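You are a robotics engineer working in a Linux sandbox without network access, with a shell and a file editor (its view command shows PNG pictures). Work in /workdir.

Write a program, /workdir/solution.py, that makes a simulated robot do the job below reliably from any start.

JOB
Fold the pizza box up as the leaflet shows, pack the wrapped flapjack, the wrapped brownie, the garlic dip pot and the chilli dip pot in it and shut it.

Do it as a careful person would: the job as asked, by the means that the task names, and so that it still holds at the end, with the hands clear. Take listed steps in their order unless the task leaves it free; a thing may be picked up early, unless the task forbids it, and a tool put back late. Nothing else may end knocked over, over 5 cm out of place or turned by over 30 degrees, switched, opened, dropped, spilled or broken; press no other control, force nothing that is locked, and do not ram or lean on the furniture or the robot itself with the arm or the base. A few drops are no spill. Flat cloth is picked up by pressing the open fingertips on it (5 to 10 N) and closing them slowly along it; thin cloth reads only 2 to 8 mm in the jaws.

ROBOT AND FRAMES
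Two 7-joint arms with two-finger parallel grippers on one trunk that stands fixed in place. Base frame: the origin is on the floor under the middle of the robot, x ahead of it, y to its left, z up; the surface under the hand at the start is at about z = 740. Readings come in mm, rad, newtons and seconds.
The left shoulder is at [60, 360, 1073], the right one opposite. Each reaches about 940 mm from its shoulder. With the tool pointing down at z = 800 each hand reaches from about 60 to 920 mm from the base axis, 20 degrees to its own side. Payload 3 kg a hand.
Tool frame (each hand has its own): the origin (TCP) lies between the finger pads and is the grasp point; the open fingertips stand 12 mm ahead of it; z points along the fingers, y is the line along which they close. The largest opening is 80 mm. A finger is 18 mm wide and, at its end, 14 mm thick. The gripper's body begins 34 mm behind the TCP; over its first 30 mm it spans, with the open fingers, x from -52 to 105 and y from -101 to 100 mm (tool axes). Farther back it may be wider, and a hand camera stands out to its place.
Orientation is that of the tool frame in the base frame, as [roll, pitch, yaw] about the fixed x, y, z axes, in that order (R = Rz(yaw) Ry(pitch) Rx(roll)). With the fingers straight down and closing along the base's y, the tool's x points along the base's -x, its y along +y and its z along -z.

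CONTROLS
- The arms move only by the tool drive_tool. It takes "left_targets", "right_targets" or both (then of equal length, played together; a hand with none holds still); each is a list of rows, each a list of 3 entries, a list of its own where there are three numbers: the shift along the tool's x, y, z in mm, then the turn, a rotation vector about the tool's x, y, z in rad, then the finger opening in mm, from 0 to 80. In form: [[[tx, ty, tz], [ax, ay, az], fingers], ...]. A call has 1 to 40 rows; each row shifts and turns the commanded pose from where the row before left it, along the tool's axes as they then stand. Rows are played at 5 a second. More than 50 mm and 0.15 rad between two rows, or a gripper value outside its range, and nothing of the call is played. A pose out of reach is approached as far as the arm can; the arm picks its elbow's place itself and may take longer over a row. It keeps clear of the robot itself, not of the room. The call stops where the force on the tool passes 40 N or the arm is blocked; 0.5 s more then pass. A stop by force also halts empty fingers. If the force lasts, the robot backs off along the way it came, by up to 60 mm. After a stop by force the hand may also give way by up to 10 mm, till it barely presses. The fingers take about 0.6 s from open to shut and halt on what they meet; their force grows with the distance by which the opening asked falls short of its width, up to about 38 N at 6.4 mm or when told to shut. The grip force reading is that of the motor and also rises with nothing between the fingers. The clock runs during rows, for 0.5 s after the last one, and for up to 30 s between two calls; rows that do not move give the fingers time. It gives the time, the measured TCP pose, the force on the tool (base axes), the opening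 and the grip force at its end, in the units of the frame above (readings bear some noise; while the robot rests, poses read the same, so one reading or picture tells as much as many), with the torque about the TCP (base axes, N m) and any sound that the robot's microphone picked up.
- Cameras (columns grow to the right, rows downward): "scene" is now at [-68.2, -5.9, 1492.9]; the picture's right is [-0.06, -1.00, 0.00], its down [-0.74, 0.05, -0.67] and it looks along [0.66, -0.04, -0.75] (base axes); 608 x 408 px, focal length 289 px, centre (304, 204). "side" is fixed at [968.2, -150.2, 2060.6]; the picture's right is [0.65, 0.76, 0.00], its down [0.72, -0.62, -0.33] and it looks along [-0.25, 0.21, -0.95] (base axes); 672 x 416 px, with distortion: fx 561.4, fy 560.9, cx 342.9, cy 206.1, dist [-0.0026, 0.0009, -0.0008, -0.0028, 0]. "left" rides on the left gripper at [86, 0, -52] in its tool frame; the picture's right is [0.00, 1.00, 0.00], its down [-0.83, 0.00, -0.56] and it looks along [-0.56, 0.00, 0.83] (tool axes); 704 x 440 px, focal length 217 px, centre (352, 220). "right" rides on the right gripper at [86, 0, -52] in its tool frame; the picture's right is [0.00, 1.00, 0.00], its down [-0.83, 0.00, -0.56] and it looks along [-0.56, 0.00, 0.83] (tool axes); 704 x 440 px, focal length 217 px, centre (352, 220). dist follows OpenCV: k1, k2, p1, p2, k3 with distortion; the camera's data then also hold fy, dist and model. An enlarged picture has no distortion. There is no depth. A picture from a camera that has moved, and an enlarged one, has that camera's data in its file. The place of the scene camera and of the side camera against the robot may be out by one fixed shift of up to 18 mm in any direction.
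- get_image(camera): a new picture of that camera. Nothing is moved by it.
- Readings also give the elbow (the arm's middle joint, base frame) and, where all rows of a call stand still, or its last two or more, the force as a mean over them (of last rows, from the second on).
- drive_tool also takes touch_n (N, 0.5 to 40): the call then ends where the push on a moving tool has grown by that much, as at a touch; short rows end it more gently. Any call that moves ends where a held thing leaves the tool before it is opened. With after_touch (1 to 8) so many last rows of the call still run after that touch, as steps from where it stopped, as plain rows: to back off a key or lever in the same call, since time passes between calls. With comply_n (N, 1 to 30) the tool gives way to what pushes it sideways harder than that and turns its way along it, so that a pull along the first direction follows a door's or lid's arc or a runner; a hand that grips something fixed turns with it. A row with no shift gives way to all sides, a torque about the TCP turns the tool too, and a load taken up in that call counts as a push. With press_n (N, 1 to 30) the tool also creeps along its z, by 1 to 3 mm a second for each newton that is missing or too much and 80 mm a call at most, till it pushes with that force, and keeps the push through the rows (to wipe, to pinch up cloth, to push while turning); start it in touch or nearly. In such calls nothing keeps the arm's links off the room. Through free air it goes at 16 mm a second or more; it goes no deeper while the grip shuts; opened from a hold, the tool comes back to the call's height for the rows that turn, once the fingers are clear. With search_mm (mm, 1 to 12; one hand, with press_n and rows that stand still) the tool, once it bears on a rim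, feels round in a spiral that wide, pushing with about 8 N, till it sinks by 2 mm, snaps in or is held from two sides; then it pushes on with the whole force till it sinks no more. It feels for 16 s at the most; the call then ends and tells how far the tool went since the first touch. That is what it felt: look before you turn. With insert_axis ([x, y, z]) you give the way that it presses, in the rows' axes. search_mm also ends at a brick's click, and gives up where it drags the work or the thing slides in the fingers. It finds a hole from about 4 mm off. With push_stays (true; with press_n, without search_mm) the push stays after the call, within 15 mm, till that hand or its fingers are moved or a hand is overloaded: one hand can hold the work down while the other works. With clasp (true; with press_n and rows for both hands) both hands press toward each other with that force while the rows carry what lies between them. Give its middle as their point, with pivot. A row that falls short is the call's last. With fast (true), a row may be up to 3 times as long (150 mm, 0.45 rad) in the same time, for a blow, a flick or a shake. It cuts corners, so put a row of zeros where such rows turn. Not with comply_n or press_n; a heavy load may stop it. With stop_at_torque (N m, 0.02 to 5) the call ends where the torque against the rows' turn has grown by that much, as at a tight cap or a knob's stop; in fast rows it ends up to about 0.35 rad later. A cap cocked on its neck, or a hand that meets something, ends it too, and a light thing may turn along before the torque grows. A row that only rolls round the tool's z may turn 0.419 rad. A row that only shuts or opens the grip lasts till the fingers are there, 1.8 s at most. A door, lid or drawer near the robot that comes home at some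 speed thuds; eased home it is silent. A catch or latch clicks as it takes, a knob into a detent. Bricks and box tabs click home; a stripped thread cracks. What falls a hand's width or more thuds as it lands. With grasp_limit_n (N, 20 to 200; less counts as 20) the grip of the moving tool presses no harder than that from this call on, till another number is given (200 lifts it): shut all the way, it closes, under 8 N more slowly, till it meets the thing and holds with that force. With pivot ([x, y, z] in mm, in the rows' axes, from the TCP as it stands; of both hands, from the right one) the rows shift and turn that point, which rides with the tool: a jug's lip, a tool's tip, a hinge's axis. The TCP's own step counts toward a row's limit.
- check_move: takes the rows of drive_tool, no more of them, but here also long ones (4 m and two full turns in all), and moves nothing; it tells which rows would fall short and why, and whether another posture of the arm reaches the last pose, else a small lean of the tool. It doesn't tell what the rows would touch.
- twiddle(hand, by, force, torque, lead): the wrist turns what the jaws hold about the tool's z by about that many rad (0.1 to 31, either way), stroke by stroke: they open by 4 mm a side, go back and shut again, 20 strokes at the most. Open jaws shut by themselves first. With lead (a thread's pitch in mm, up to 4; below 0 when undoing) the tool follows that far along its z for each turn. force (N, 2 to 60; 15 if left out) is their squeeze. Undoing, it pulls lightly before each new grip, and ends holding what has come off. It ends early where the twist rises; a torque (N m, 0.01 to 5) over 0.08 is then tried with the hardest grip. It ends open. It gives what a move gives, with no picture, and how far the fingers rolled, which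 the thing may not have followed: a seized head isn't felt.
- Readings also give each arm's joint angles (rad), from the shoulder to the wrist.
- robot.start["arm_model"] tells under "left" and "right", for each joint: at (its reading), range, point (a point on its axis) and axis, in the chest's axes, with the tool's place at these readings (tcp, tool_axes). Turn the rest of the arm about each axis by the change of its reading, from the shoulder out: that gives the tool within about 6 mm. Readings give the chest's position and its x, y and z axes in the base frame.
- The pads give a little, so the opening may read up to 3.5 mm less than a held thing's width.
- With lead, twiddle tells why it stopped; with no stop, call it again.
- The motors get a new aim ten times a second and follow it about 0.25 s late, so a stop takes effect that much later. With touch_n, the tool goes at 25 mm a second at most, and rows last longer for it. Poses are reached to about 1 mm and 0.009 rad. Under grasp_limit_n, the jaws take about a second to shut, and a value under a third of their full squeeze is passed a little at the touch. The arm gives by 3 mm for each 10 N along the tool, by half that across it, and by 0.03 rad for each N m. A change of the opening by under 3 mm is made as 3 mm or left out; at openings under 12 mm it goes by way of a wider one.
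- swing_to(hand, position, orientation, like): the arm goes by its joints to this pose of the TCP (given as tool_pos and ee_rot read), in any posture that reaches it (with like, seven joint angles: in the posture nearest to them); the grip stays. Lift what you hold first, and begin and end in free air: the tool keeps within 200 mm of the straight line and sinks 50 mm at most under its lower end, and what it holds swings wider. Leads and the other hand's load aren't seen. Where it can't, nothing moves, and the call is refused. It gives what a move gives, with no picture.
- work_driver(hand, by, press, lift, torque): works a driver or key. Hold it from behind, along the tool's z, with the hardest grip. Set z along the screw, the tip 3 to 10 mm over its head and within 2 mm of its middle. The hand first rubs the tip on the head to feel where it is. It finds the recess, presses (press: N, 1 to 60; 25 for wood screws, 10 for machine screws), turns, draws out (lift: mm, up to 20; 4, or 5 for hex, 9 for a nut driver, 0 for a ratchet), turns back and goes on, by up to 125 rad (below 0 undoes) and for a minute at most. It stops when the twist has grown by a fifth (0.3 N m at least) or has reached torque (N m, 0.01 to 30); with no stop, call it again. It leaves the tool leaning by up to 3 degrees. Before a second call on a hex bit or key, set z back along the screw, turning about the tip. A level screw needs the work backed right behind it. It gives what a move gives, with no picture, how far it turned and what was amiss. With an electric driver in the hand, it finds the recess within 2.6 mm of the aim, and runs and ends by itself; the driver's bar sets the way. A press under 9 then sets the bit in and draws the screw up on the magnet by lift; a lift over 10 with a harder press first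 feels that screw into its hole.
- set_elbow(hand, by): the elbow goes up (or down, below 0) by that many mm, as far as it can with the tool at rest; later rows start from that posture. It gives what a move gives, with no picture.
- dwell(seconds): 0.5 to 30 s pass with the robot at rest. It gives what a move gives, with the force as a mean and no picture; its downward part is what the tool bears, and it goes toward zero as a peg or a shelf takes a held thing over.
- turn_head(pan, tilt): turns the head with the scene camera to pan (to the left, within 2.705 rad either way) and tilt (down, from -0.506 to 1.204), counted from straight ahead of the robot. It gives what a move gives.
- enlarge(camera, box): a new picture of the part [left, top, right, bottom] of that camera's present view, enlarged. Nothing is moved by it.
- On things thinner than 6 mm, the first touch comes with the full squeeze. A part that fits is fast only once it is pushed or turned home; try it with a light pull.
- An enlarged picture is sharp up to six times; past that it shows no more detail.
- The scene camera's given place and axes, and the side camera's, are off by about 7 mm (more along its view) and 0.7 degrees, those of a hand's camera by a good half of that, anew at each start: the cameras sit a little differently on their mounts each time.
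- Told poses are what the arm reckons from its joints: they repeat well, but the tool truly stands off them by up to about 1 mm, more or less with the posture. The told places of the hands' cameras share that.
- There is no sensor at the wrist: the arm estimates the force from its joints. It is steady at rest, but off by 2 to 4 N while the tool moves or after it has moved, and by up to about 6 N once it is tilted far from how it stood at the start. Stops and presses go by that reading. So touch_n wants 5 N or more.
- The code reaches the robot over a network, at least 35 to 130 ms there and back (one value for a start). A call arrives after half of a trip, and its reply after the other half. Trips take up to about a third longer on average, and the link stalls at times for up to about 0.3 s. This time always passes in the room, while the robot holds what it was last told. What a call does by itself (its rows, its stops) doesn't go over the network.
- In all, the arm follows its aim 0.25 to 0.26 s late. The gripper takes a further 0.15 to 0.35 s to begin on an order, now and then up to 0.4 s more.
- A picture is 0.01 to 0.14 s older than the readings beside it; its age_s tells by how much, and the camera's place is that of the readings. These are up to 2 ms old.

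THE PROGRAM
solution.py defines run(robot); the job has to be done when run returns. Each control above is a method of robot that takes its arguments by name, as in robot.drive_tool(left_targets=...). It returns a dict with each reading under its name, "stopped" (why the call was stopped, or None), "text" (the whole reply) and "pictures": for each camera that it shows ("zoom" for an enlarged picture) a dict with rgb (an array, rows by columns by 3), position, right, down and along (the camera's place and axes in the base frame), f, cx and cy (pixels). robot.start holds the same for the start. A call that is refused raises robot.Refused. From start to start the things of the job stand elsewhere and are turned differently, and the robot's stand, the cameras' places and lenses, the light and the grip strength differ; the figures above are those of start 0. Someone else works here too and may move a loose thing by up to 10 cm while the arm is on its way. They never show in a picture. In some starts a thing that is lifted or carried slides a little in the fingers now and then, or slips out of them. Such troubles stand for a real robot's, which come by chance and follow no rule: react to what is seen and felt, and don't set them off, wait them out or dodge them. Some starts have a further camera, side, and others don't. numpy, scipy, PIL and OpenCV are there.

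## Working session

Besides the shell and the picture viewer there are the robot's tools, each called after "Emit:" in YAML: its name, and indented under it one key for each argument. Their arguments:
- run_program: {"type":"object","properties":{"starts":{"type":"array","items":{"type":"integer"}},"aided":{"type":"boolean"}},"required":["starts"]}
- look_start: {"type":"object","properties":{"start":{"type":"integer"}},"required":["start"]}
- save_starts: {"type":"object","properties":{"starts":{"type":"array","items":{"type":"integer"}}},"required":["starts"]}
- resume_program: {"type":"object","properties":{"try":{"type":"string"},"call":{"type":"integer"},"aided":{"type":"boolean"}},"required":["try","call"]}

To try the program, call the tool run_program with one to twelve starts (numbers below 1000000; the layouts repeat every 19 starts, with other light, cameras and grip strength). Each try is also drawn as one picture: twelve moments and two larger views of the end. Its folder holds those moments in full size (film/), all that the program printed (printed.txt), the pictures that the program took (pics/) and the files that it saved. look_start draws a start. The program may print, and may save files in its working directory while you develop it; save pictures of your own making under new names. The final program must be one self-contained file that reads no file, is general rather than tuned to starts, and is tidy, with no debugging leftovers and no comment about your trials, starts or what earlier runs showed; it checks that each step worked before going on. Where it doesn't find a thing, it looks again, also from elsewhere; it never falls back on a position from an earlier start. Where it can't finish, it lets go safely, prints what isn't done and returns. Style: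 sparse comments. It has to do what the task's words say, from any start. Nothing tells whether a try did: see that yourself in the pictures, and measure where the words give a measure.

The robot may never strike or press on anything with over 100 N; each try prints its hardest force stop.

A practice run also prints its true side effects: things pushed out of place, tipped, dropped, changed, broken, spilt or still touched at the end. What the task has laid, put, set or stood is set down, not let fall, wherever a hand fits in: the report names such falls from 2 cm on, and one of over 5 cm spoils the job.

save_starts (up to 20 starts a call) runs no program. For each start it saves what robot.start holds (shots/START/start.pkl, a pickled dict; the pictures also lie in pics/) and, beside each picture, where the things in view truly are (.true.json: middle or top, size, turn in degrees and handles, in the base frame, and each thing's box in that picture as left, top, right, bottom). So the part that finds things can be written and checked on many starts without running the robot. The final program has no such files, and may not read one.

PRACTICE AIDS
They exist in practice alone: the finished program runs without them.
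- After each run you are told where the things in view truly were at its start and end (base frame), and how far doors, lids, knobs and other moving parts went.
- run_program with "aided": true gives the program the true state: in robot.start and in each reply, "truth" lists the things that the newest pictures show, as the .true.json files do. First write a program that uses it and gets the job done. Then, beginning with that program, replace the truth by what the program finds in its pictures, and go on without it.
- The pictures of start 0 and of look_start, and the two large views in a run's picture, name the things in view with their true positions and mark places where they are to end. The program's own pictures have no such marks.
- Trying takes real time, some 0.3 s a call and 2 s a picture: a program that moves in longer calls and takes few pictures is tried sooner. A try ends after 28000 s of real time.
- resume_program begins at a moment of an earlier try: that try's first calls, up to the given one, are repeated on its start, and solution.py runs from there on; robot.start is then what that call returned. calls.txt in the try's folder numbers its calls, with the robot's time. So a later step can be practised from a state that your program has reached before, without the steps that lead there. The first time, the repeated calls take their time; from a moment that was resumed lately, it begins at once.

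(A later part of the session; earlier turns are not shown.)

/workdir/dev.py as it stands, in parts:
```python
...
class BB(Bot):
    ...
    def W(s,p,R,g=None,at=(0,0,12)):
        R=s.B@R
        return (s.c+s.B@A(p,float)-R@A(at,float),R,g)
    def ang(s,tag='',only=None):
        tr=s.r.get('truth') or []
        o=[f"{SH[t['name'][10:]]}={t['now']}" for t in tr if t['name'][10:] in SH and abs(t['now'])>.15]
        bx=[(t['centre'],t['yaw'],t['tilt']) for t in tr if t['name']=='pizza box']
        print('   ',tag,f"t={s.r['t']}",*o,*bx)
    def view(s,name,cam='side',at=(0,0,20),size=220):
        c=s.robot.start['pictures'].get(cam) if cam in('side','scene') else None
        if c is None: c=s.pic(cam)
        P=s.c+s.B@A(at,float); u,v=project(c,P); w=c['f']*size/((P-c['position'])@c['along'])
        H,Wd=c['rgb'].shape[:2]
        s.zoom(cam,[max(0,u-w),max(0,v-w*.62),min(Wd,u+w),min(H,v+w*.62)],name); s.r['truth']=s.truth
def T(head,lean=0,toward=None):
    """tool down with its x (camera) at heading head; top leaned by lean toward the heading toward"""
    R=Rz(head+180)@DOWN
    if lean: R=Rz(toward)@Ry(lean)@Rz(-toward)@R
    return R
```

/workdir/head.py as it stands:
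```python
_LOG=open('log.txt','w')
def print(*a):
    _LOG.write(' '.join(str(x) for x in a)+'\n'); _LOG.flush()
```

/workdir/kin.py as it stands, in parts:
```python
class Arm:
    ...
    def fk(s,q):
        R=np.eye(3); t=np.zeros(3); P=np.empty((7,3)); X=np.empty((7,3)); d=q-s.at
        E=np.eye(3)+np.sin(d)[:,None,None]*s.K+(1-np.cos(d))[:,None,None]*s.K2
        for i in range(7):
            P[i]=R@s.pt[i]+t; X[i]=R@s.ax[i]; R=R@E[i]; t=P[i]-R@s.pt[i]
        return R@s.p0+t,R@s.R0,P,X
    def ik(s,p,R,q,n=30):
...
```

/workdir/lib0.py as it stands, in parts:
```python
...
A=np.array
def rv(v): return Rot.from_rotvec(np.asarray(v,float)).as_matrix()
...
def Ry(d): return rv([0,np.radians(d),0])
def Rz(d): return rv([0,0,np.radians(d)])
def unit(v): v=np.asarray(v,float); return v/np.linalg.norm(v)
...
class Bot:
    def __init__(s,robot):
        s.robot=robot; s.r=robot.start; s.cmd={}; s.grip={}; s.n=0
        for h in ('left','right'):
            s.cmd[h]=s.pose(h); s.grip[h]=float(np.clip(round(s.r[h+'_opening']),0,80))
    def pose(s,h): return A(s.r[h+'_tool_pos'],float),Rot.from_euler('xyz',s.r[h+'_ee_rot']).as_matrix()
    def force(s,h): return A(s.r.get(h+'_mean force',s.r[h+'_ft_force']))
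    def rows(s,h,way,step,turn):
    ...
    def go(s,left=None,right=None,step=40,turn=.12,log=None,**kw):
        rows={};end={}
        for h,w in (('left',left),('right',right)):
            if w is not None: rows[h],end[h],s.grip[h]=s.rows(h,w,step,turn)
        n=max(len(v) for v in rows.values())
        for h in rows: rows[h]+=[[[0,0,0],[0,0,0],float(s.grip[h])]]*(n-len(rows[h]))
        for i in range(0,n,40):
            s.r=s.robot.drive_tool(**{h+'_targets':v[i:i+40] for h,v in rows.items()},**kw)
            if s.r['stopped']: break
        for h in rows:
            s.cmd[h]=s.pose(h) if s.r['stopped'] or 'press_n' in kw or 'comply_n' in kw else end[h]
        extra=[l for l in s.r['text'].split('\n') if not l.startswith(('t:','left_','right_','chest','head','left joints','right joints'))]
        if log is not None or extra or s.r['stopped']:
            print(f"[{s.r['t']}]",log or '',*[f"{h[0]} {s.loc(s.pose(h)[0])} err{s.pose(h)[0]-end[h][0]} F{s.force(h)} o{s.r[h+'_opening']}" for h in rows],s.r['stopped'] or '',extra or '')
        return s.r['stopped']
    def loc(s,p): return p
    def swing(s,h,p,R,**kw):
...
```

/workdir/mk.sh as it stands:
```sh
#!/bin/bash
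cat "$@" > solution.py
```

View /workdir/v/a.png

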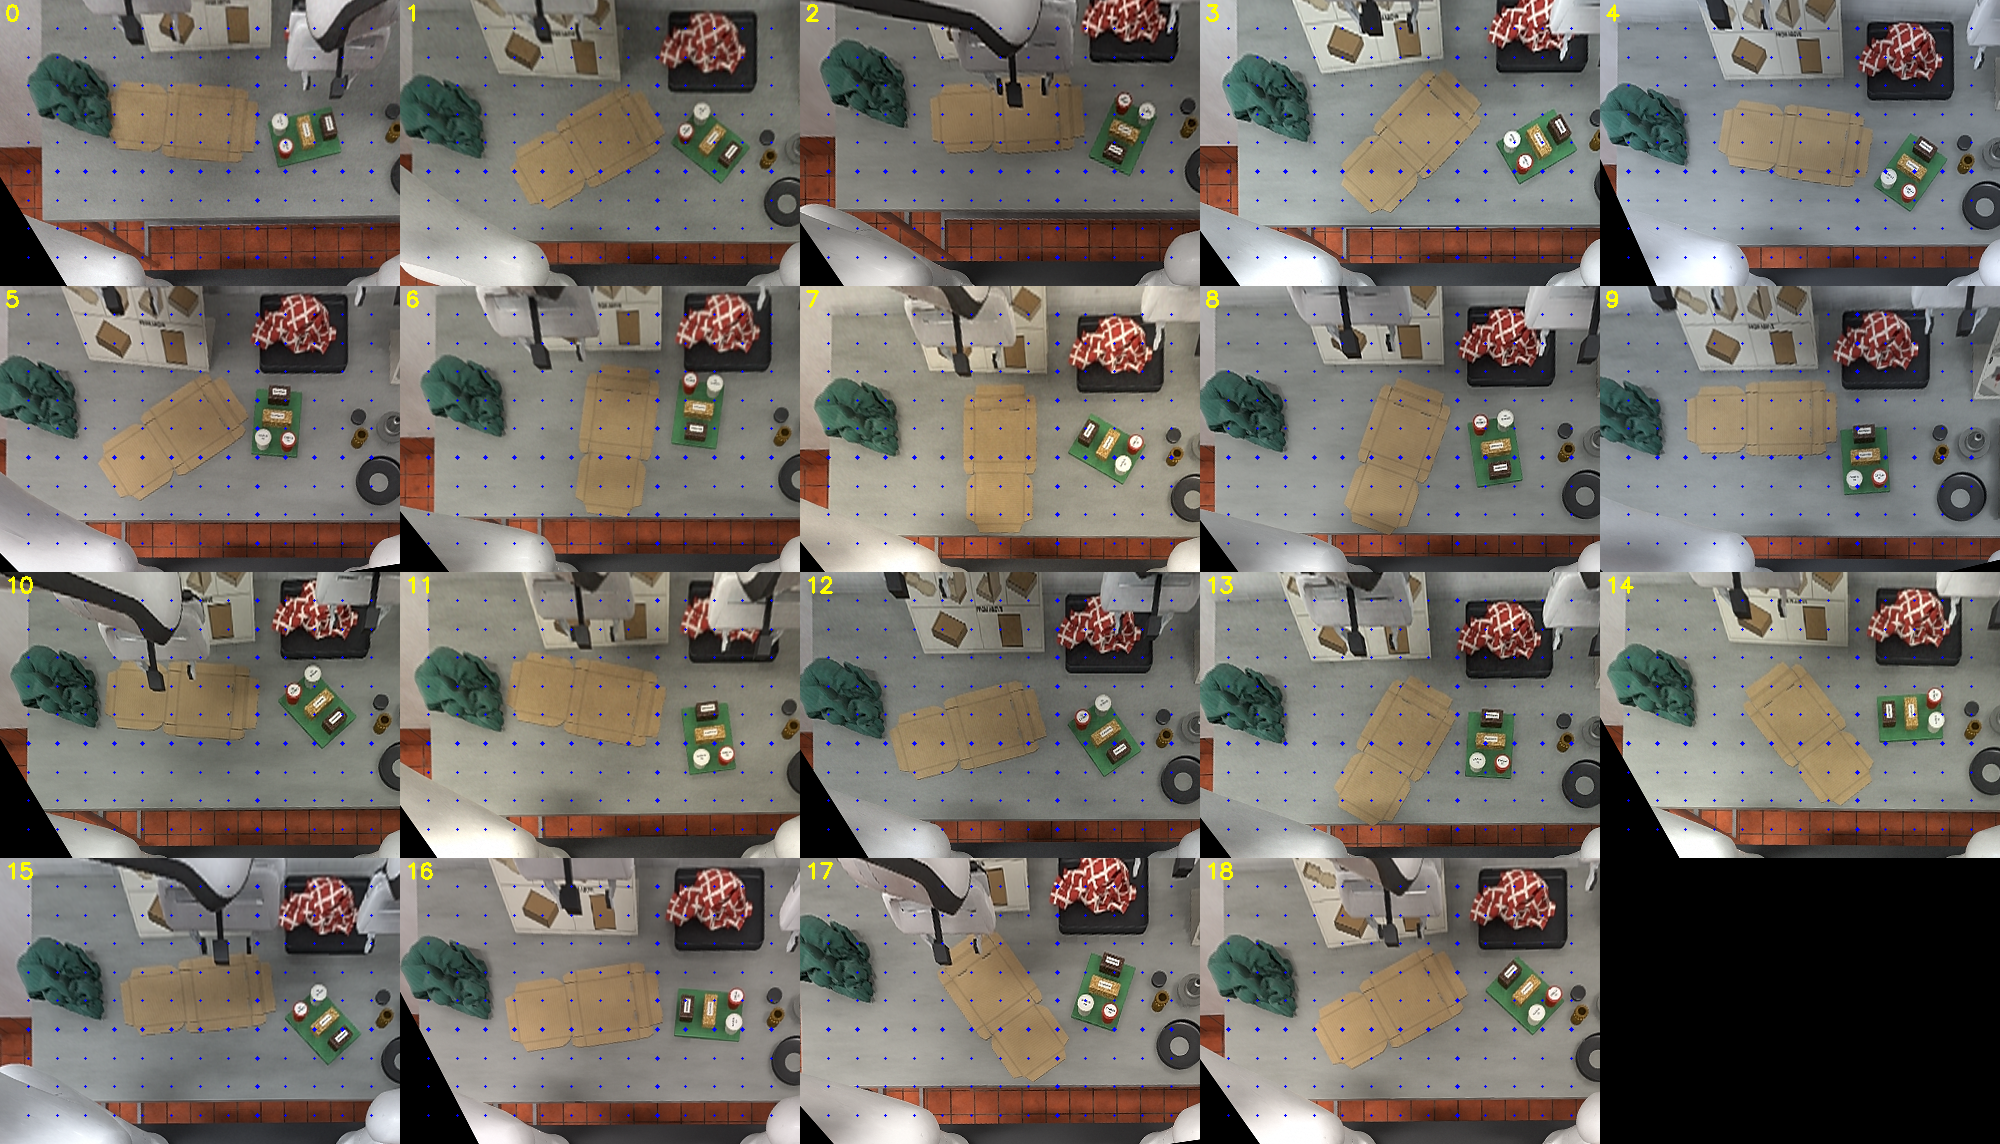

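```bash
cd /workdir; cat > fake.py <<'E'
"""kinematic dry run of solution.py: reach, joint margins, hand-hand and hand-table clearance"""
import sys,pickle,json,glob,os,copy
exec(open('lib0.py').read()); exec(open('kin.py').read())
from scipy.spatial import cKDTree
def boxpts(lo,hi,d=8):
    ax=[np.linspace(l,h,max(2,int((h-l)/d)+1)) for l,h in zip(lo,hi)]
    G=np.stack(np.meshgrid(*ax,indexing='ij'),-1); m=np.zeros(G.shape[:3],bool)
    m[[0,-1]]=True;m[:,[0,-1]]=True;m[:,:,[0,-1]]=True
    return G[m]
def cyl(c,a,r,l0,l1,d=10):
    a=unit(a);u=unit(np.cross(a,[.3,.5,.8]));v=np.cross(a,u);o=[]
    for l in np.linspace(l0,l1,int(abs(l1-l0)/d)+2):
        for t in np.linspace(0,6.283,int(6.283*r/d),endpoint=False): o.append(c+a*l+r*(u*np.cos(t)+v*np.sin(t)))
    return A(o)
BODY=np.vstack([boxpts((-20,-101,-44),(20,100,-34)),boxpts((-27,-103,-105),(27,100,-44)),boxpts((-52,-15,-76),(-30,15,-38)),
   boxpts((-14,-15,-14),(14,15,14),5)@Ry(-34).T+A([92,0,-62]),boxpts((30,-6,-92),(85,6,-66)),cyl(A([0,0,0.]),[0,0,1],44,-105,-160)])
def fingers(g):
    o=[]
    for z,th,w in ((12,14,8.7),(6,14.5,9),(0,15.5,9),(-6,17,9),(-13,19,9.5),(-20,22,10),(-27,24,10.5),(-34,26,10.5)):
        for s in(1,-1):
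            for y in np.linspace(0,th,4):
                for x in(-w,0,w):o.append([x,s*(g/2+y),z])
    return A(o)
def armpts(arm,q):
    p,R,P,X=arm.fk(q);z=R[:,2];w=P[5];t=p-207*z;e=P[3]
    return [(t+z*l,47) for l in(-55,-25,0,25,50)]+[(w+(t-w)*k,50) for k in(0,.5)]+[(w+X[5]*s*45,48) for s in (1,-1)]+[(w+(e-w)*k,62) for k in np.linspace(.12,1,9)]
class Fake:
    class Refused(Exception): pass
    def __init__(s,n,quiet=False):
        s.start=pickle.load(open(f'shots/{n}/start.pkl','rb'));T={}
        for f in glob.glob(f'shots/{n}/pics/*.true.json'):
            for t in json.load(open(f))['things']: T[t['name']]=t
        s.start['truth']=list(T.values()); s.t=0; s.n=0; s.quiet=quiet; s.issues=[]
        s.arm={h:Arm(s.start,h) for h in('left','right')}; s.q={h:A(s.start[h+'_joint angles']) for h in s.arm}
        s.cmd={h:s.arm[h].fk(s.q[h])[:2] for h in s.arm}; s.g={h:80 for h in s.arm}
    def reply(s,**k):
        r={'stopped':None,'text':'','t':round(s.t,1),'pictures':{},'truth':[dict(t,now=50) if 'now' in t else t for t in s.start['truth']]}
        for h in s.arm:
            p,R=s.cmd[h]; r[h+'_tool_pos']=p.tolist(); r[h+'_ee_rot']=Rot.from_matrix(R).as_euler('xyz').tolist(); r[h+'_ft_force']=[0,0,0]; r[h+'_opening']=s.g[h]; r[h+'_joint angles']=s.q[h].tolist(); r[h+'_finger_force']=0
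        r.update(k); return r
    def clear(s):
        H={};S={}
        for h in s.arm:
            p,R=s.cmd[h]; H[h]=np.vstack([BODY,fingers(s.g[h])])@R.T+p; S[h]=armpts(s.arm[h],s.q[h])
        K={h:cKDTree(H[h]) for h in H}
        hh=K['left'].query(H['right'],distance_upper_bound=150)[0].min()
        ha=min(K[a].query(c)[0]-r for a,b in(('left','right'),('right','left')) for c,r in S[b])
        aa=min(np.linalg.norm(c-d)-r-u for c,r in S['left'] for d,u in S['right'])
        tb=min(min(H[h][:len(BODY),2].min(),min(c[2]-r for c,r in S[h])) for h in H)-740
        return A([min(hh,150),ha,aa,tb])
    def drive_tool(s,left_targets=None,right_targets=None,**kw):
        rows={h:v for h,v in(('left',left_targets),('right',right_targets)) if v}; n=len(list(rows.values())[0]); s.n+=1
        assert 1<=n<=40
        we={h:0 for h in rows};wm={h:(9,0) for h in rows};c=np.full(4,999.)
        for i in range(n):
            for h in rows:
                d,a,g=rows[h][i]; p,R=s.cmd[h]; assert np.linalg.norm(d)<=50 and np.linalg.norm(a)<=(.419 if abs(a[0])+abs(a[1])+np.linalg.norm(d)<1e-9 else .15) and 0<=g<=80
                s.cmd[h]=(p+R@A(d),R@rv(a)); s.g[h]=g
                s.q[h],e,m=s.arm[h].ik(*s.cmd[h],s.q[h],12); we[h]=max(we[h],e); q=s.q[h]
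                wm[h]=min(wm[h],(m,1+np.argmin(np.minimum(q-s.arm[h].lo,s.arm[h].hi-q))))
            if i%2==0 or i==n-1: c=np.minimum(c,s.clear())
        s.t+=n*.2+.6
        bad=max(we.values())>2 or c[0]<15 or c[1]<10 or c[2]<5 or c[3]<4 or min(m[0] for m in wm.values())<.08
        f=sys._getframe(1); ls=[]
        while f and f.f_code.co_filename=='solution.py': ls.append(f'{f.f_code.co_name}:{f.f_lineno}'); f=f.f_back
        msg=f"{'!!' if bad else '  '} call {s.n} {'<'.join(ls[1:4])} "+' '.join(f"{h[0]}: err {we[h]:.0f} j{wm[h][1]} {wm[h][0]:.2f}" for h in rows)+f' hh,ha,aa,table {c.round(0)}'
        if bad: s.issues.append(msg)
        if (bad and s.quiet<2) or not s.quiet: sys.stdout.write(msg+'\n')
        return s.reply()
    def dwell(s,seconds): s.t+=seconds; return s.reply()
    def turn_head(s,**k): return s.reply()
    def get_image(s,camera): return s.reply(pictures={camera:s.start['pictures'][camera]})
    def enlarge(s,camera,box): return s.reply(pictures={'zoom':s.start['pictures'][camera]})
if __name__=='__main__':
    src=open('solution.py').read(); os.makedirs('/tmp/fk',exist_ok=True)
    for n in sys.argv[1].split(','):
        os.chdir('/workdir'); f=Fake(int(n),quiet=len(sys.argv)<3); os.chdir('/tmp/fk'); G={'FAKE':True}; exec(compile(src,'solution.py','exec'),G); G['run'](f); print(n,'time',round(f.t),'calls',f.n)
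E
cat > e2.py <<'E'
def run(robot):
    b=BB(robot); W=b.W
    b.view('v0'); b.ang()
    R0=T(180)
    b.go(left=[W((0,20,100),R0,80),W((0,20,8),R0,80)],log='over')
    b.go(left=[W((0,20,0),R0,80),(None,),(None,)],step=3,log='press');b.ang()
    b.c=A([500,161,740.]); b.B=Rz(0)
    b.go(left=[W((0,20,0),R0,80),(None,),(None,)],step=10,log='drag');b.ang()
    b.go(left=[W((0,20,60),R0,80)]);b.ang()
    bx=[t for t in b.r['truth'] if t['name']=='pizza box'][0]
    if 'FAKE' not in globals(): b.c[:2]=bx['centre'][:2]; b.B=Rz(bx['yaw'])
    Rh=T(180,22,180)
    Rw=T(90,4,0); g=70; at=(0,g/2,12)
    Y=0
    b.go(left=[W((136,Y,100),Rw,g,at=at),W((136,Y,10),Rw,g,at=at)],log='over')
    b.go(right=[W((-85,-50,150),Rh,0),W((-85,0,12),Rh,0,at=(9,0,12))])
    b.go(right=[W((-85,0,-8),Rh,0,at=(9,0,12)),(None,),(None,)],left=[W((135,Y,.7),Rw,g,at=at)],step=3,log='hold')
    for x in (130,129,128,127,126):
        b.go(left=[W((x,Y,.7),Rw,g,at=at),(None,),(None,)],log='push %g'%x);b.ang()
    for x,z in ((126,2),(126,4),(125.5,6),(125,9),(122,14),(115,16),(105,18),(93,20)):
        b.go(left=[W((x,Y,z),Rw,g,at=at),(None,),(None,)],step=3,log='lift %g'%x);b.ang()
        if z>8 and max(t.get('now',0) for t in b.r['truth'])<5: return
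    for x in (88,83,78):
        b.go(left=[W((x,Y,20),Rw,g,at=at),(None,),(None,)],step=5,log='over %g'%x);b.ang()
        b.go(left=[W((115,Y,20),Rw,g,at=at),(None,),(None,)],step=8);b.ang('back')
    b.r=robot.dwell(seconds=10);b.ang()
    b.view('v3'); b.ang()
E
./mk.sh head.py lib0.py dev.py e2.py; python3 fake.py 16 v
```

```text
   call 1 run:96 l: err 0 j4 0.74 hh,ha,aa,table [150. 324. 350.  54.]
   call 2 run:97 l: err 0 j4 0.83 hh,ha,aa,table [150. 382. 452.  46.]
   call 3 run:99 l: err 0 j4 0.61 hh,ha,aa,table [150. 383. 452.  46.]
   call 4 run:100 l: err 0 j4 0.56 hh,ha,aa,table [150. 382. 429.  76.]
   call 5 run:106 l: err 0 j4 0.59 hh,ha,aa,table [150. 360. 412.  51.]
   call 6 run:107 r: err 0 j4 0.35 hh,ha,aa,table [51. 31. 46. 30.]
   call 7 run:108 l: err 0 j4 1.01 r: err 0 j7 0.54 hh,ha,aa,table [50. 78. 56. 10.]
   call 8 run:110 l: err 0 j4 0.99 hh,ha,aa,table [45. 80. 56. 10.]
   call 9 run:110 l: err 0 j4 0.99 hh,ha,aa,table [44. 79. 55. 10.]
   call 10 run:110 l: err 0 j4 0.98 hh,ha,aa,table [43. 78. 54. 10.]
   call 11 run:110 l: err 0 j4 0.98 hh,ha,aa,table [42. 77. 54. 10.]
   call 12 run:110 l: err 0 j4 0.98 hh,ha,aa,table [41. 77. 53. 10.]
   call 13 run:112 l: err 0 j4 0.98 hh,ha,aa,table [41. 77. 53. 10.]
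   call 14 run:112 l: err 0 j4 0.97 hh,ha,aa,table [41. 78. 54. 10.]
   call 15 run:112 l: err 0 j4 0.97 hh,ha,aa,table [41. 79. 54. 10.]
   call 16 run:112 l: err 0 j4 0.97 hh,ha,aa,table [41. 79. 55. 10.]
   call 17 run:112 l: err 0 j4 0.95 hh,ha,aa,table [39. 80. 55. 10.]
   call 18 run:112 l: err 0 j4 0.93 hh,ha,aa,table [32. 75. 52. 10.]
   call 19 run:112 l: err 0 j4 0.89 hh,ha,aa,table [24. 69. 46. 10.]
!! call 20 run:112 l: err 0 j4 0.85 hh,ha,aa,table [13. 57. 39. 10.]
!! call 21 run:115 l: err 0 j4 0.83 hh,ha,aa,table [ 9. 52. 35. 10.]
   call 22 run:116 l: err 0 j4 0.85 hh,ha,aa,table [15. 59. 40. 10.]
!! call 23 run:115 l: err 0 j4 0.81 hh,ha,aa,table [ 6. 48. 32. 10.]
!! call 24 run:116 l: err 0 j4 0.84 hh,ha,aa,table [12. 55. 37. 10.]
!! call 25 run:115 l: err 0 j4 0.80 hh,ha,aa,table [ 4. 43. 29. 10.]
!! call 26 run:116 l: err 0 j4 0.82 hh,ha,aa,table [ 7. 50. 34. 10.]
16 time 58 calls 26
```

```bash
cd /workdir; python3 - <<'E'
s=open('e2.py').read()
s=s.replace("        b.go(left=[W((x,Y,z),Rw,g,at=at),(None,),(None,)],step=3","        if x==93: g=46; at=(0,g/2,12)\n        b.go(left=[W((x,Y,z),Rw,g,at=at),(None,),(None,)],step=3")
open('e2.py','w').write(s)
E
./mk.sh head.py lib0.py dev.py e2.py; python3 fake.py 16
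```

```text
!! call 23 run:116 l: err 0 j4 0.85 hh,ha,aa,table [15. 60. 40. 10.]
!! call 25 run:116 l: err 0 j4 0.84 hh,ha,aa,table [10. 55. 36. 10.]
16 time 57 calls 26
```

Emit:
run_program:
  starts: [16]
  aided: true

```text
start 16: the program ran to its end; ended at 30 s after 17 calls; force stops 0; side effects: pizza box is still touched; pizza box right side is still touched; picture: runs/012_start16/film.png
truly, at the start (base frame, mm): pizza box middle [574.0, 161.0, 741.0], turned 8.0 degrees; wrapped flapjack middle [536.0, -187.0, 761.0], turned -5.0 degrees; pizza box inside top [574.0, 162.0, 743.0], turned 8.0 degrees; wrapped brownie middle [543.0, -110.0, 763.0], turned -5.0 degrees; garlic dip pot middle [486.0, -263.0, 765.0], turned -5.0 degrees; chilli dip pot middle [570.0, -271.0, 765.0], turned -5.0 degrees; small flame crown middle [515.0, -410.0, 757.0], turned -90.0 degrees; burner cap middle [595.0, -410.0, 748.0], turned -90.0 degrees; burner head middle [550.0, -520.0, 765.0], turned -90.0 degrees; drip dish middle [375.0, -485.0, 749.0], turned -90.0 degrees; pizza box left side middle [464.0, 145.0, 741.0], turned to 0.0 degrees (shut 90.0, open 0.0); green board middle [535.0, -188.0, 745.0], turned -5.0 degrees; pizza box left front ear middle [480.0, 29.0, 741.0], turned to 0.0 degrees (shut 90.0, open 0.0); pizza box front wall middle [590.0, 45.0, 741.0], turned to -0.0 degrees (shut 90.0, open 0.0); pizza box wall top middle [593.0, 23.0, 741.0], turned to 0.0 degrees (shut 90.0, open 0.0); pizza box left back ear middle [449.0, 260.0, 741.0], turned to 0.0 degrees (shut 90.0, open 0.0)
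truly, at the end (base frame, mm): pizza box middle [517.0, 160.0, 745.0], turned 4.0 degrees; wrapped flapjack middle [536.0, -187.0, 761.0], turned -5.0 degrees; pizza box inside top [517.0, 162.0, 746.0], turned 4.0 degrees; wrapped brownie middle [543.0, -110.0, 763.0], turned -5.0 degrees; garlic dip pot middle [486.0, -263.0, 765.0], turned -5.0 degrees; chilli dip pot middle [570.0, -271.0, 765.0], turned -5.0 degrees; pizza box right side middle [628.0, 167.0, 749.0], turned to 2.1 degrees (shut 90.0, open 0.0); pizza box left side middle [406.0, 154.0, 741.0], turned to 1.9 degrees (shut 90.0, open 0.0); pizza box right back ear middle [620.0, 283.0, 749.0], turned to 0.0 degrees (shut 90.0, open 0.0); pizza box right front ear middle [635.0, 50.0, 749.0], turned to 0.0 degrees (shut 90.0, open 0.0); pizza box left front ear middle [414.0, 36.0, 741.0], turned to 0.0 degrees (shut 90.0, open 0.0); pizza box left back ear middle [399.0, 269.0, 742.0], turned to 0.0 degrees (shut 90.0, open 0.0); pizza box front wall middle [524.0, 44.0, 745.0], turned to 0.2 degrees (shut 90.0, open 0.0); pizza box back wall middle [510.0, 277.0, 745.0], turned to 0.6 degrees (shut 90.0, open 0.0); pizza box wall top middle [526.0, 22.0, 745.0], turned to -0.0 degrees (shut 90.0, open 0.0); pizza box inner wall middle [527.0, -1.0, 745.0], turned to -0.0 degrees (shut 90.0, open 0.0)
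truly, parts that move: pizza box left side turns from 90 (shut) to 0 (open) degrees: 0 at the start, 0 to 1.9 on the way, 1.9 at the end; pizza box left front ear turns from 90 (shut) to 0 (open) degrees: 0 at the start, 0 to 0 on the way, 0 at the end; pizza box front wall turns from 90 (shut) to 0 (open) degrees: -0 at the start, -0 to 0.2 on the way, 0.2 at the end; pizza box wall top turns from 90 (shut) to 0 (open) degrees: 0 at the start, 0 to 0 on the way, -0 at the end; pizza box left back ear turns from 90 (shut) to 0 (open) degrees: 0 at the start, 0 to 0 on the way, 0 at the end; pizza box back wall turns from 90 (shut) to 0 (open) degrees: 0 at the start, 0 to 0.6 on the way, 0.6 at the end; pizza box right side turns from 90 (shut) to 0 (open) degrees: 0 at the start, 0 to 2.1 on the way, 2.1 at the end; pizza box right back ear turns from 90 (shut) to 0 (open) degrees: 0 at the start, 0 to 0 on the way, 0 at the end
```

```bash
cd /workdir; ./L
```

```text
     t=0.0 ([574.0, 161.0, 741.0], 8.0, 0)
[2.8] over l [-0.  19.9 19.4] err[-0.  -0.1 -0.6] F[-0.9 -0.3 -1.6] o79.9  
[4.4] press l [ 0.3 19.8 15.3] err[ 0.3 -0.2  3.3] F[-3.9  1.2  7. ] o79.9  
     t=4.4 ([574.0, 161.0, 741.0], 8.0, 0)
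[7.0] drag l [ 2.3 19.5 15.2] err[ 2.3 -0.5  3.2] F[2.5 0.7 7.5] o79.9  
     t=7.0 ([518.0, 159.0, 741.0], 4.0, 0)
     t=8.1 ([518.0, 159.0, 742.0], 4.0, 0)
[11.9] over l [101.7   0.2  24.4] err[-0.3  0.2 -0. ] F[-0.4 -0.5 -1.8] o70.0  
[18.4] hold l [100.4  -0.   15.9] err[-0.5 -0.   0.8] F[ 1.2  0.4 -0.1] o69.9 r [-81.4   0.7  17.4] err[-0.2  0.7 10.9] F[-3.5 -6.2 25.1] o0.0  
[19.6] push 130 l [96.4  0.5 15.7] err[0.4 0.5 0.6] F[3.8 0.4 0.4] o70.3  
     t=19.6 ([518.0, 160.0, 741.0], 4.0, 0)
[20.8] push 129 l [96.2  0.5 15.6] err[1.2 0.6 0.5] F[5.7 0.4 0.3] o70.6  
     t=20.8 ([518.0, 160.0, 741.0], 4.0, 0)
[22.1] push 128 l [95.9  0.5 15.5] err[1.9 0.6 0.4] F[ 8.1  0.1 -0.7] o70.8  
     t=22.1 ([518.0, 160.0, 741.0], 4.0, 0)
[23.3] push 127 l [95.4  0.5 15.5] err[2.4 0.7 0.4] F[10.7  1.2 -1.5] o71.3  
     t=23.3 ([518.0, 160.0, 741.0], 4.0, 0)
[24.5] push 126 l [95.2  0.8 15.7] err[3.2 1.  0.6] F[11.4  1.3 -1.6] o71.5  
     t=24.5 ([518.0, 160.0, 741.0], 4.0, 0)
[25.8] lift 126 l [94.8  1.  16.8] err[2.8 1.2 0.4] F[11.6  1.3 -2.9] o71.5  
     t=25.8 Rs=1.3 ([518.0, 160.0, 742.0], 4.0, 0)
[27.0] lift 126 l [94.6  1.1 18.9] err[2.6 1.3 0.5] F[11.3  1.3 -3.4] o71.5  
     t=27.0 Rs=1.6 Ls=0.6 Bw=0.2 ([517.0, 160.0, 742.0], 4.0, 1)
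[28.2] lift 125.5 l [94.5  1.1 21.2] err[3.  1.3 0.8] F[11.2  1.8 -3.7] o71.5  
     t=28.2 Rs=1.9 Ls=1.1 Bw=0.4 ([517.0, 160.0, 743.0], 4.0, 1)
[29.7] lift 125 l [94.1  1.3 24.3] err[3.1 1.6 0.9] F[11.2  1.6 -4.5] o71.5  
     t=29.7 Rs=2.1 Ls=1.9 Fw=0.2 Bw=0.6 ([517.0, 160.0, 745.0], 4.0, 2)
```

```bash
cd /workdir; head -7 runs/012_start16/calls.txt; cat >> dev.py <<'E'
def sync(b):
    bx=[t for t in b.r['truth'] if t['name']=='pizza box'][0]
    if 'FAKE' not in globals(): b.c[:2]=bx['centre'][:2]; b.B=Rz(bx['yaw'])
HOLD=[(None,),(None,)]
E
cat > e2.py <<'E'
def run(robot):
    b=BB(robot); W=b.W
    R0=T(180)
    for z,st,dx in ((0,3,30),(-4,3,-30),(-4,10,30),(-4,25,-30)):
        b.go(left=[W((0,20,8),R0,80)])
        b.go(left=[W((0,20,z),R0,80)]+HOLD,step=4,log='press');b.ang()
        b.go(left=[W((dx,20,z),R0,80)],step=st,log=f'drag {dx} step {st}');b.ang()
        b.go(left=[W((dx,20,8),R0,80)]);b.ang();sync(b)
    Y=0
    def pose(xi,th,g,press):
        R=T(90,th,180); at=(0,-g/2-(14 if th>0 else 9),12)
        return W((xi-(14 if th>0 else 9),Y,3-press),R,g,at=at)
    g=76; xi=58
    b.go(left=[pose(xi,-2,g,-30),pose(xi,-2,g,-5)],log='over')
    b.go(left=[pose(xi,-2,g,2),pose(xi,-2,g,6)]+HOLD,step=3,log='press');b.ang()
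    for g in (73,70,67):
        b.go(left=[pose(xi,-2,g,6)]+HOLD+HOLD,log=f'g {g}');b.ang(b.r['left_finger_force'])
    for th in (0,2,4,7,10,14):
        b.go(left=[pose(xi,th,g,6)]+HOLD,turn=.03,log=f'th {th}');b.ang(b.r['left_finger_force'])
    if max(t.get('now',0) for t in b.r['truth'])<5: return
    for th,g in ((16,60),(18,52),(20,44),(22,36),(24,30),(24,45),(26,27),(26,45)):
        b.go(left=[pose(xi,th,g,6)]+HOLD,step=2,log=f'th {th} g {g}');b.ang(b.r['left_finger_force'])
E
./mk.sh head.py lib0.py dev.py e2.py; python3 fake.py 16
```

```text
1 0.1 s enlarge
2 2.8 s drive_tool
3 4.4 s drive_tool
4 7.0 s drive_tool
5 8.1 s drive_tool
6 11.9 s drive_tool
7 15.9 s drive_tool
16 time 54 calls 35
```

Emit:
resume_program:
  try: "012_start16"
  call: 5
  aided: true

```text
start 16: the program ran to its end; ended at 49 s after 27 calls; force stops 2, the hardest at 40 N; side effects: pizza box is still touched; picture: runs/013_start16/film.png
truly, at the start (base frame, mm): pizza box middle [574.0, 161.0, 741.0], turned 8.0 degrees; wrapped flapjack middle [536.0, -187.0, 761.0], turned -5.0 degrees; pizza box inside top [574.0, 162.0, 743.0], turned 8.0 degrees; wrapped brownie middle [543.0, -110.0, 763.0], turned -5.0 degrees; garlic dip pot middle [486.0, -263.0, 765.0], turned -5.0 degrees; chilli dip pot middle [570.0, -271.0, 765.0], turned -5.0 degrees; small flame crown middle [515.0, -410.0, 757.0], turned -90.0 degrees; burner cap middle [595.0, -410.0, 748.0], turned -90.0 degrees; burner head middle [550.0, -520.0, 765.0], turned -90.0 degrees; drip dish middle [375.0, -485.0, 749.0], turned -90.0 degrees; pizza box left side middle [464.0, 145.0, 741.0], turned to 0.0 degrees (shut 90.0, open 0.0); green board middle [535.0, -188.0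, 745.0], turned -5.0 degrees; pizza box left front ear middle [480.0, 29.0, 741.0], turned to 0.0 degrees (shut 90.0, open 0.0); pizza box front wall middle [590.0, 45.0, 741.0], turned to -0.0 degrees (shut 90.0, open 0.0); pizza box wall top middle [593.0, 23.0, 741.0], turned to 0.0 degrees (shut 90.0, open 0.0); pizza box left back ear middle [449.0, 260.0, 741.0], turned to 0.0 degrees (shut 90.0, open 0.0)
truly, at the end (base frame, mm): pizza box middle [532.0, 158.0, 741.0], turned 4.0 degrees; wrapped flapjack middle [536.0, -187.0, 761.0], turned -5.0 degrees; pizza box inside top [532.0, 160.0, 743.0], turned 4.0 degrees; wrapped brownie middle [543.0, -110.0, 763.0], turned -5.0 degrees; garlic dip pot middle [486.0, -263.0, 765.0], turned -5.0 degrees; chilli dip pot middle [570.0, -271.0, 765.0], turned -5.0 degrees; pizza box right side middle [643.0, 166.0, 742.0], turned to 0.4 degrees (shut 90.0, open 0.0); pizza box right back ear middle [635.0, 281.0, 742.0], turned to 0.1 degrees (shut 90.0, open 0.0); pizza box right front ear middle [651.0, 49.0, 742.0], turned to 0.0 degrees (shut 90.0, open 0.0); pizza box back wall middle [524.0, 274.0, 742.0], turned to 0.0 degrees (shut 90.0, open 0.0); pizza box front wall middle [540.0, 42.0, 742.0], turned to 0.0 degrees (shut 90.0, open 0.0); pizza box wall top middle [542.0, 19.0, 742.0], turned to -0.0 degrees (shut 90.0, open 0.0); pizza box inner wall middle [543.0, -3.0, 742.0], turned to -0.0 degrees (shut 90.0, open 0.0); pizza box left side middle [421.0, 150.0, 742.0], turned to 0.0 degrees (shut 90.0, open 0.0); pizza box right lid wing middle [618.0, 395.0, 742.0], turned to 0.0 degrees (shut 90.0, open 0.0); pizza box left back ear middle [414.0, 266.0, 742.0], turned to 0.1 degrees (shut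 90.0, open 0.0)
truly, parts that move: pizza box left side turns from 90 (shut) to 0 (open) degrees: 0 at the start, 0 to 0 on the way, 0 at the end; pizza box left front ear turns from 90 (shut) to 0 (open) degrees: 0 at the start, 0 to 0 on the way, 0 at the end; pizza box front wall turns from 90 (shut) to 0 (open) degrees: -0 at the start, -0 to -0 on the way, 0 at the end; pizza box wall top turns from 90 (shut) to 0 (open) degrees: 0 at the start, 0 to 0 on the way, -0 at the end; pizza box left back ear turns from 90 (shut) to 0 (open) degrees: 0 at the start, 0 to 0.1 on the way, 0.1 at the end; pizza box back wall turns from 90 (shut) to 0 (open) degrees: 0 at the start, 0 to 0 on the way, 0 at the end; pizza box right side turns from 90 (shut) to 0 (open) degrees: 0 at the start, 0 to 5.5 on the way, 0.4 at the end; pizza box right back ear turns from 90 (shut) to 0 (open) degrees: 0 at the start, 0 to 0.1 on the way, 0.1 at the end
```

```bash
cd /workdir; ./L
```

```text
[10.6] press l [-0.4 20.1 15.2] err[-0.4  0.   3.2] F[-2.5  1.1  5.6] o79.9  
     t=10.6 ([518.0, 159.0, 741.0], 4.0, 0)
[13.2] drag 30 step 3 l [29.5 19.8 15.5] err[-0.5 -0.2  3.5] F[-1.7 -0.5  0.6] o79.9  
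     t=13.2 ([542.0, 161.0, 741.0], 4.0, 0)
     t=14.1 ([542.0, 161.0, 742.0], 4.0, 0)
[16.6] press l [ 0.3 19.4 15.3] err[ 0.3 -0.6  7.3] F[-6.2  3.9 15.8] o79.9  
     t=16.6 ([542.0, 161.0, 741.0], 4.0, 0)
[19.2] drag -30 step 3 l [-25.7  19.2  15.5] err[ 4.3 -0.5  7.5] F[ 3.   2.2 21.2] o79.9  
     t=19.2 ([517.0, 158.0, 741.0], 4.0, 0)
     t=20.1 ([515.0, 158.0, 742.0], 4.0, 0)
[22.6] press l [ 0.3 19.3 15.3] err[ 0.4 -0.7  7.3] F[-6.7 -0.2 16.6] o79.9  
     t=22.6 ([515.0, 158.0, 741.0], 4.0, 0)
[23.9] drag 30 step 10 l [21.5 18.8 15.5] err[-8.4 -1.7  7.5] F[ 0.3 -0.3 -1.8] o79.9 stopped in row 3 (left hand): the force on the tool passed its limit at 40 N (the readings are from afte
     t=23.9 ([535.0, 159.0, 742.0], 4.0, 0)
[24.9]  l [30.2 20.  19.7] err[ 0.2  0.1 -0.3] F[-0.1 -0.5 -2.2] o79.9  ['stops so far: 1, the hardest at 40 N']
     t=24.9 ([535.0, 159.0, 741.0], 4.0, 0)
[25.7]  l [-0.4 20.2 19.7] err[-0.4  0.1 -0.3] F[ 0.9 -0.1 -1.3] o79.9  ['stops so far: 1, the hardest at 40 N']
[27.3] press l [ 0.4 19.6 15.3] err[ 0.4 -0.4  7.3] F[-4.8  2.3 15.5] o79.9  ['stops so far: 1, the hardest at 40 N']
     t=27.3 ([536.0, 159.0, 741.0], 4.0, 0)
[28.2] drag -30 step 25 l [ 0.4 19.3 15.5] err[30.4  1.4  7.5] F[-0.4 -0.5 -0.7] o79.9 stopped in row 2 (left hand): the force on the tool passed its limit at 40 N (the readings are from aft
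     t=28.2 ([535.0, 159.0, 741.0], 4.0, 0)
[29.2]  l [-29.9  20.2  20.3] err[0.1 0.2 0.3] F[ 0.6 -0.2 -3.1] o79.9  ['stops so far: 2, the hardest at 40 N']
     t=29.2 ([535.0, 159.0, 742.0], 4.0, 0)
[32.9] over l [96.1  0.3 19.1] err[-0.4  0.3  0.7] F[-0.6 -0.1 -0.5] o76.0  ['stops so far: 2, the hardest at 40 N']
[34.9] press l [96.9  0.4 14.1] err[0.4 0.5 6.7] F[-5.   1.1 11.7] o76.0  ['stops so far: 2, the hardest at 40 N']
     t=34.9 ([535.0, 158.0, 741.0], 4.0, 0)
[36.5] g 73 l [96.6  0.3 14.1] err[1.6 0.4 6.7] F[-2.3  0.7 10.8] o73.5  ['stops so far: 2, the hardest at 40 N']
    1.7 t=36.5 ([536.0, 158.0, 741.0], 4.0, 0)
[38.2] g 70 l [95.8  0.1 14. ] err[2.4 0.3 6.5] F[ 0.8  0.4 10.9] o70.6  ['stops so far: 2, the hardest at 40 N']
    2.7 t=38.2 ([535.0, 158.0, 741.0], 4.0, 0)
[39.8] g 67 l [95.1  0.4 14. ] err[3.1 0.6 6.5] F[ 3.5 -0.6  8.6] o70.1  ['stops so far: 2, the hardest at 40 N']
    7.5 t=39.8 ([535.0, 158.0, 741.0], 4.0, 0)
[41.3] th 0 l [94.4  0.1 14.9] err[2.9 0.3 5.9] F[ 3.8 -0.   9.2] o70.0  ['stops so far: 2, the hardest at 40 N']
    8.0 t=41.3 Rs=2.6 ([534.0, 158.0, 741.0], 4.0, 0)
[42.7] th 2 l [92.9  0.1 16.2] err[1.9 0.2 5.5] F[1.2 1.4 9.3] o69.2  ['stops so far: 2, the hardest at 40 N']
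    4.7 t=42.7 Rs=5.5 ([533.0, 158.0, 741.0], 4.0, 0)
[44.1] th 4 l [91.7  0.  17.6] err[1.2 0.1 5.3] F[-1.7  2.4  9.1] o67.5  ['stops so far: 2, the hardest at 40 N']
    0.2 t=44.1 Rs=0.4 ([532.0, 158.0, 741.0], 4.0, 0)
[45.6] th 7 l [90.6 -0.  19.6] err[0.9 0.  4.9] F[-1.5  1.4  7.6] o67.3  ['stops so far: 2, the hardest at 40 N']
    0.0 t=45.6 Rs=0.4 ([532.0, 158.0, 741.0], 4.0, 0)
[47.0] th 10 l [89.4 -0.2 21.9] err[ 0.7 -0.2  4.8] F[-1.7  2.   7.4] o67.2  ['stops so far: 2, the hardest at 40 N']
    0.1 t=47.0 Rs=0.4 ([532.0, 158.0, 741.0], 4.0, 0)
[48.7] th 14 l [87.8 -0.  25. ] err[0.6 0.  4.9] F[-2.   1.6  9.1] o67.1  ['stops so far: 2, the hardest at 40 N']
    0.0 t=48.7 Rs=0.4 ([532.0, 158.0, 741.0], 4.0, 0)
```

```bash
cd /workdir; sed -i "s/'left joints','right joints'))/'left joints','right joints','stops so far'))/" lib0.py; cat > e2.py <<'E'
def run(robot):
    b=BB(robot); W=b.W
    Rh=T(180,22,180)
    Rw=T(0); g=0; at=(-8.7,0,12)
    Y=0
    b.go(left=[W((100,20,100),T(90),g),W((136,Y,100),Rw,g,at=at),W((136,Y,10),Rw,g,at=at)],log='over')
    b.go(right=[W((-30,-50,150),Rh,0),W((-30,0,12),Rh,0,at=(9,0,12))])
    b.go(right=[W((-30,0,-7),Rh,0,at=(9,0,12))]+HOLD,left=[W((135,Y,.3),Rw,g,at=at)],step=3,log='hold')
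    for x in (130,128,126.5):
        b.go(left=[W((x,Y,.3),Rw,g,at=at)]+HOLD,log='push %g'%x);b.ang()
    for x,z in ((126.5,2),(126.5,4),(126,6),(125.5,9),(123.5,14),(115,16),(105,18),(93,20)):
        b.go(left=[W((x,Y,z),Rw,g,at=at)]+HOLD,step=3,log='lift %g'%x);b.ang()
        if z>8 and max(t.get('now',0) for t in b.r['truth'])<5: return
        if x in(115,105):
            b.go(left=[W((x+15,Y,z),Rw,g,at=at)]+HOLD,step=8,log='back');b.ang('back')
    for x in (88,83,78):
        b.go(left=[W((x,Y,20),Rw,g,at=at)]+HOLD,step=5,log='over %g'%x);b.ang()
        b.go(left=[W((120,Y,20),Rw,g,at=at)]+HOLD,step=8,log='back');b.ang('back')
    b.r=robot.dwell(seconds=10);b.ang()
    b.view('v3'); b.ang()
E
./mk.sh head.py lib0.py dev.py e2.py; python3 fake.py 16
```

```text
!! call 2 run:102 r: err 0 j4 0.43 hh,ha,aa,table [86.  2. 34. 30.]
16 time 56 calls 22
```

Emit:
resume_program:
  try: "012_start16"
  call: 5
  aided: true

```text
start 16: the program ran to its end; ended at 29 s after 10 calls; force stops 0; side effects: none; picture: runs/014_start16/film.png
truly, at the start (base frame, mm): pizza box middle [574.0, 161.0, 741.0], turned 8.0 degrees; wrapped flapjack middle [536.0, -187.0, 761.0], turned -5.0 degrees; pizza box inside top [574.0, 162.0, 743.0], turned 8.0 degrees; wrapped brownie middle [543.0, -110.0, 763.0], turned -5.0 degrees; garlic dip pot middle [486.0, -263.0, 765.0], turned -5.0 degrees; chilli dip pot middle [570.0, -271.0, 765.0], turned -5.0 degrees; small flame crown middle [515.0, -410.0, 757.0], turned -90.0 degrees; burner cap middle [595.0, -410.0, 748.0], turned -90.0 degrees; burner head middle [550.0, -520.0, 765.0], turned -90.0 degrees; drip dish middle [375.0, -485.0, 749.0], turned -90.0 degrees; pizza box left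 side middle [464.0, 145.0, 741.0], turned to 0.0 degrees (shut 90.0, open 0.0); green board middle [535.0, -188.0, 745.0], turned -5.0 degrees; pizza box left front ear middle [480.0, 29.0, 741.0], turned to 0.0 degrees (shut 90.0, open 0.0); pizza box front wall middle [590.0, 45.0, 741.0], turned to -0.0 degrees (shut 90.0, open 0.0); pizza box wall top middle [593.0, 23.0, 741.0], turned to 0.0 degrees (shut 90.0, open 0.0); pizza box left back ear middle [449.0, 260.0, 741.0], turned to 0.0 degrees (shut 90.0, open 0.0)
truly, at the end (base frame, mm): pizza box middle [513.0, 160.0, 742.0], turned 3.0 degrees; wrapped flapjack middle [536.0, -187.0, 761.0], turned -5.0 degrees; pizza box inside top [513.0, 162.0, 743.0], turned 3.0 degrees; wrapped brownie middle [543.0, -110.0, 763.0], turned -5.0 degrees; garlic dip pot middle [486.0, -263.0, 765.0], turned -5.0 degrees; chilli dip pot middle [570.0, -271.0, 765.0], turned -5.0 degrees; pizza box right side middle [624.0, 166.0, 742.0], turned to 0.0 degrees (shut 90.0, open 0.0); pizza box right back ear middle [618.0, 281.0, 742.0], turned to 0.0 degrees (shut 90.0, open 0.0); pizza box right front ear middle [630.0, 49.0, 742.0], turned to 0.0 degrees (shut 90.0, open 0.0); pizza box front wall middle [519.0, 44.0, 742.0], turned to 0.0 degrees (shut 90.0, open 0.0); pizza box wall top middle [521.0, 21.0, 742.0], turned to -0.0 degrees (shut 90.0, open 0.0); pizza box left front ear middle [409.0, 37.0, 742.0], turned to 0.0 degrees (shut 90.0, open 0.0); pizza box left side middle [402.0, 154.0, 742.0], turned to 0.0 degrees (shut 90.0, open 0.0); pizza box inner wall middle [522.0, -1.0, 742.0], turned to -0.0 degrees (shut 90.0, open 0.0); pizza box back wall middle [507.0, 276.0, 742.0], turned to -0.0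 degrees (shut 90.0, open 0.0); pizza box right lid wing middle [603.0, 395.0, 742.0], turned to 0.0 degrees (shut 90.0, open 0.0)
truly, parts that move: pizza box left side turns from 90 (shut) to 0 (open) degrees: 0 at the start, 0 to 0 on the way, 0 at the end; pizza box left front ear turns from 90 (shut) to 0 (open) degrees: 0 at the start, 0 to 0 on the way, 0 at the end; pizza box front wall turns from 90 (shut) to 0 (open) degrees: -0 at the start, -0 to -0 on the way, 0 at the end; pizza box wall top turns from 90 (shut) to 0 (open) degrees: 0 at the start, 0 to 0 on the way, -0 at the end; pizza box left back ear turns from 90 (shut) to 0 (open) degrees: 0 at the start, 0 to 0 on the way, 0 at the end; pizza box back wall turns from 90 (shut) to 0 (open) degrees: 0 at the start, 0 to 0 on the way, -0 at the end; pizza box right side turns from 90 (shut) to 0 (open) degrees: 0 at the start, 0 to 0 on the way, 0 at the end; pizza box right back ear turns from 90 (shut) to 0 (open) degrees: 0 at the start, 0 to 0 on the way, 0 at the end
```

```bash
cd /workdir; ./L
```

```text
[14.9] over l [144.9  -0.2  22.3] err[ 0.3 -0.2  0.3] F[ 0.1 -0.4 -2.7] o0.0  
[17.9]  r [-36.2 -59.6 163.1] err[ -5.9 -60.2 136.6] F[-1.   0.5  1. ] o0.0  ['right hand out of reach, approached as far as the arm can: row 12 (row 12: the arm would meet the other arm; sh
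[20.4] hold l [144.1  -0.3  12.6] err[ 0.5 -0.2  0.3] F[ 0.8  0.  -1.1] o0.0 r [-36.3 -60.  144.9] err[ -5.9 -60.6 137.4] F[-0.8  0.8  2.1] o0.0  
[21.6] push 130 l [138.5  -0.7  12.7] err[-0.2 -0.7  0.4] F[ 0.8  1.1 -0.8] o0.0  
     t=21.6 ([517.0, 159.0, 742.0], 3.0, 0)
[22.8] push 128 l [136.7  -0.2  12.7] err[ 0.  -0.2  0.4] F[ 0.8  1.1 -1.2] o0.0  
     t=22.8 ([515.0, 160.0, 742.0], 3.0, 0)
[24.1] push 126.5 l [135.   -0.2  12.4] err[-0.2 -0.2  0.1] F[ 0.8  1.3 -1.6] o0.0  
     t=24.1 ([513.0, 160.0, 742.0], 3.0, 0)
[25.3] lift 126.5 l [135.2  -0.2  14.5] err[ 0.  -0.2  0.5] F[ 0.7  1.  -1.9] o0.0  
     t=25.3 ([513.0, 160.0, 742.0], 3.0, 0)
[26.6] lift 126.5 l [135.3  -0.2  16.5] err[ 0.1 -0.2  0.5] F[ 0.1  0.3 -1.5] o0.0  
     t=26.6 ([513.0, 160.0, 742.0], 3.0, 0)
[27.8] lift 126 l [135.1  -0.   18. ] err[0.4 0.  0. ] F[ 0.   0.3 -1.6] o0.0  
     t=27.8 ([513.0, 160.0, 742.0], 3.0, 0)
[29.2] lift 125.5 l [134.    0.1  21.2] err[-0.2  0.   0.2] F[-0.3 -0.1 -1.3] o0.0  
     t=29.2 ([513.0, 160.0, 742.0], 3.0, 0)
```

```bash
cd /workdir; python3 - <<'E'
s=open('lib0.py').read()
s=s.replace("        return s.r['stopped']\n","        if any('out of reach' in e for e in extra): raise RuntimeError(str(extra))\n        return s.r['stopped']\n")
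open('lib0.py','w').write(s)
s=open('e2.py').read()
s=s.replace("    Rh=T(180,22,180)","    b.view('v0')\n    Rh=T(180,22,180)").replace("b.go(left=[W((100,20,100),T(90),g),","b.go(left=[").replace("W((-30,-50,150),Rh,0)","W((-60,0,150),Rh,0)")
open('e2.py','w').write(s)
E
./mk.sh head.py lib0.py dev.py e2.py; python3 fake.py 13 v | head -5
```

```text
   call 1 run:103 l: err 0 j4 0.73 hh,ha,aa,table [150. 312. 335.  56.]
   call 2 run:104 r: err 0 j4 0.71 hh,ha,aa,table [86. 63. 81. 29.]
   call 3 run:105 l: err 0 j4 0.98 r: err 0 j6 0.74 hh,ha,aa,table [85. 84. 81. 10.]
   call 4 run:107 l: err 0 j4 0.98 hh,ha,aa,table [80. 83. 80. 10.]
   call 5 run:107 l: err 0 j4 0.98 hh,ha,aa,table [78. 82. 79. 10.]
```

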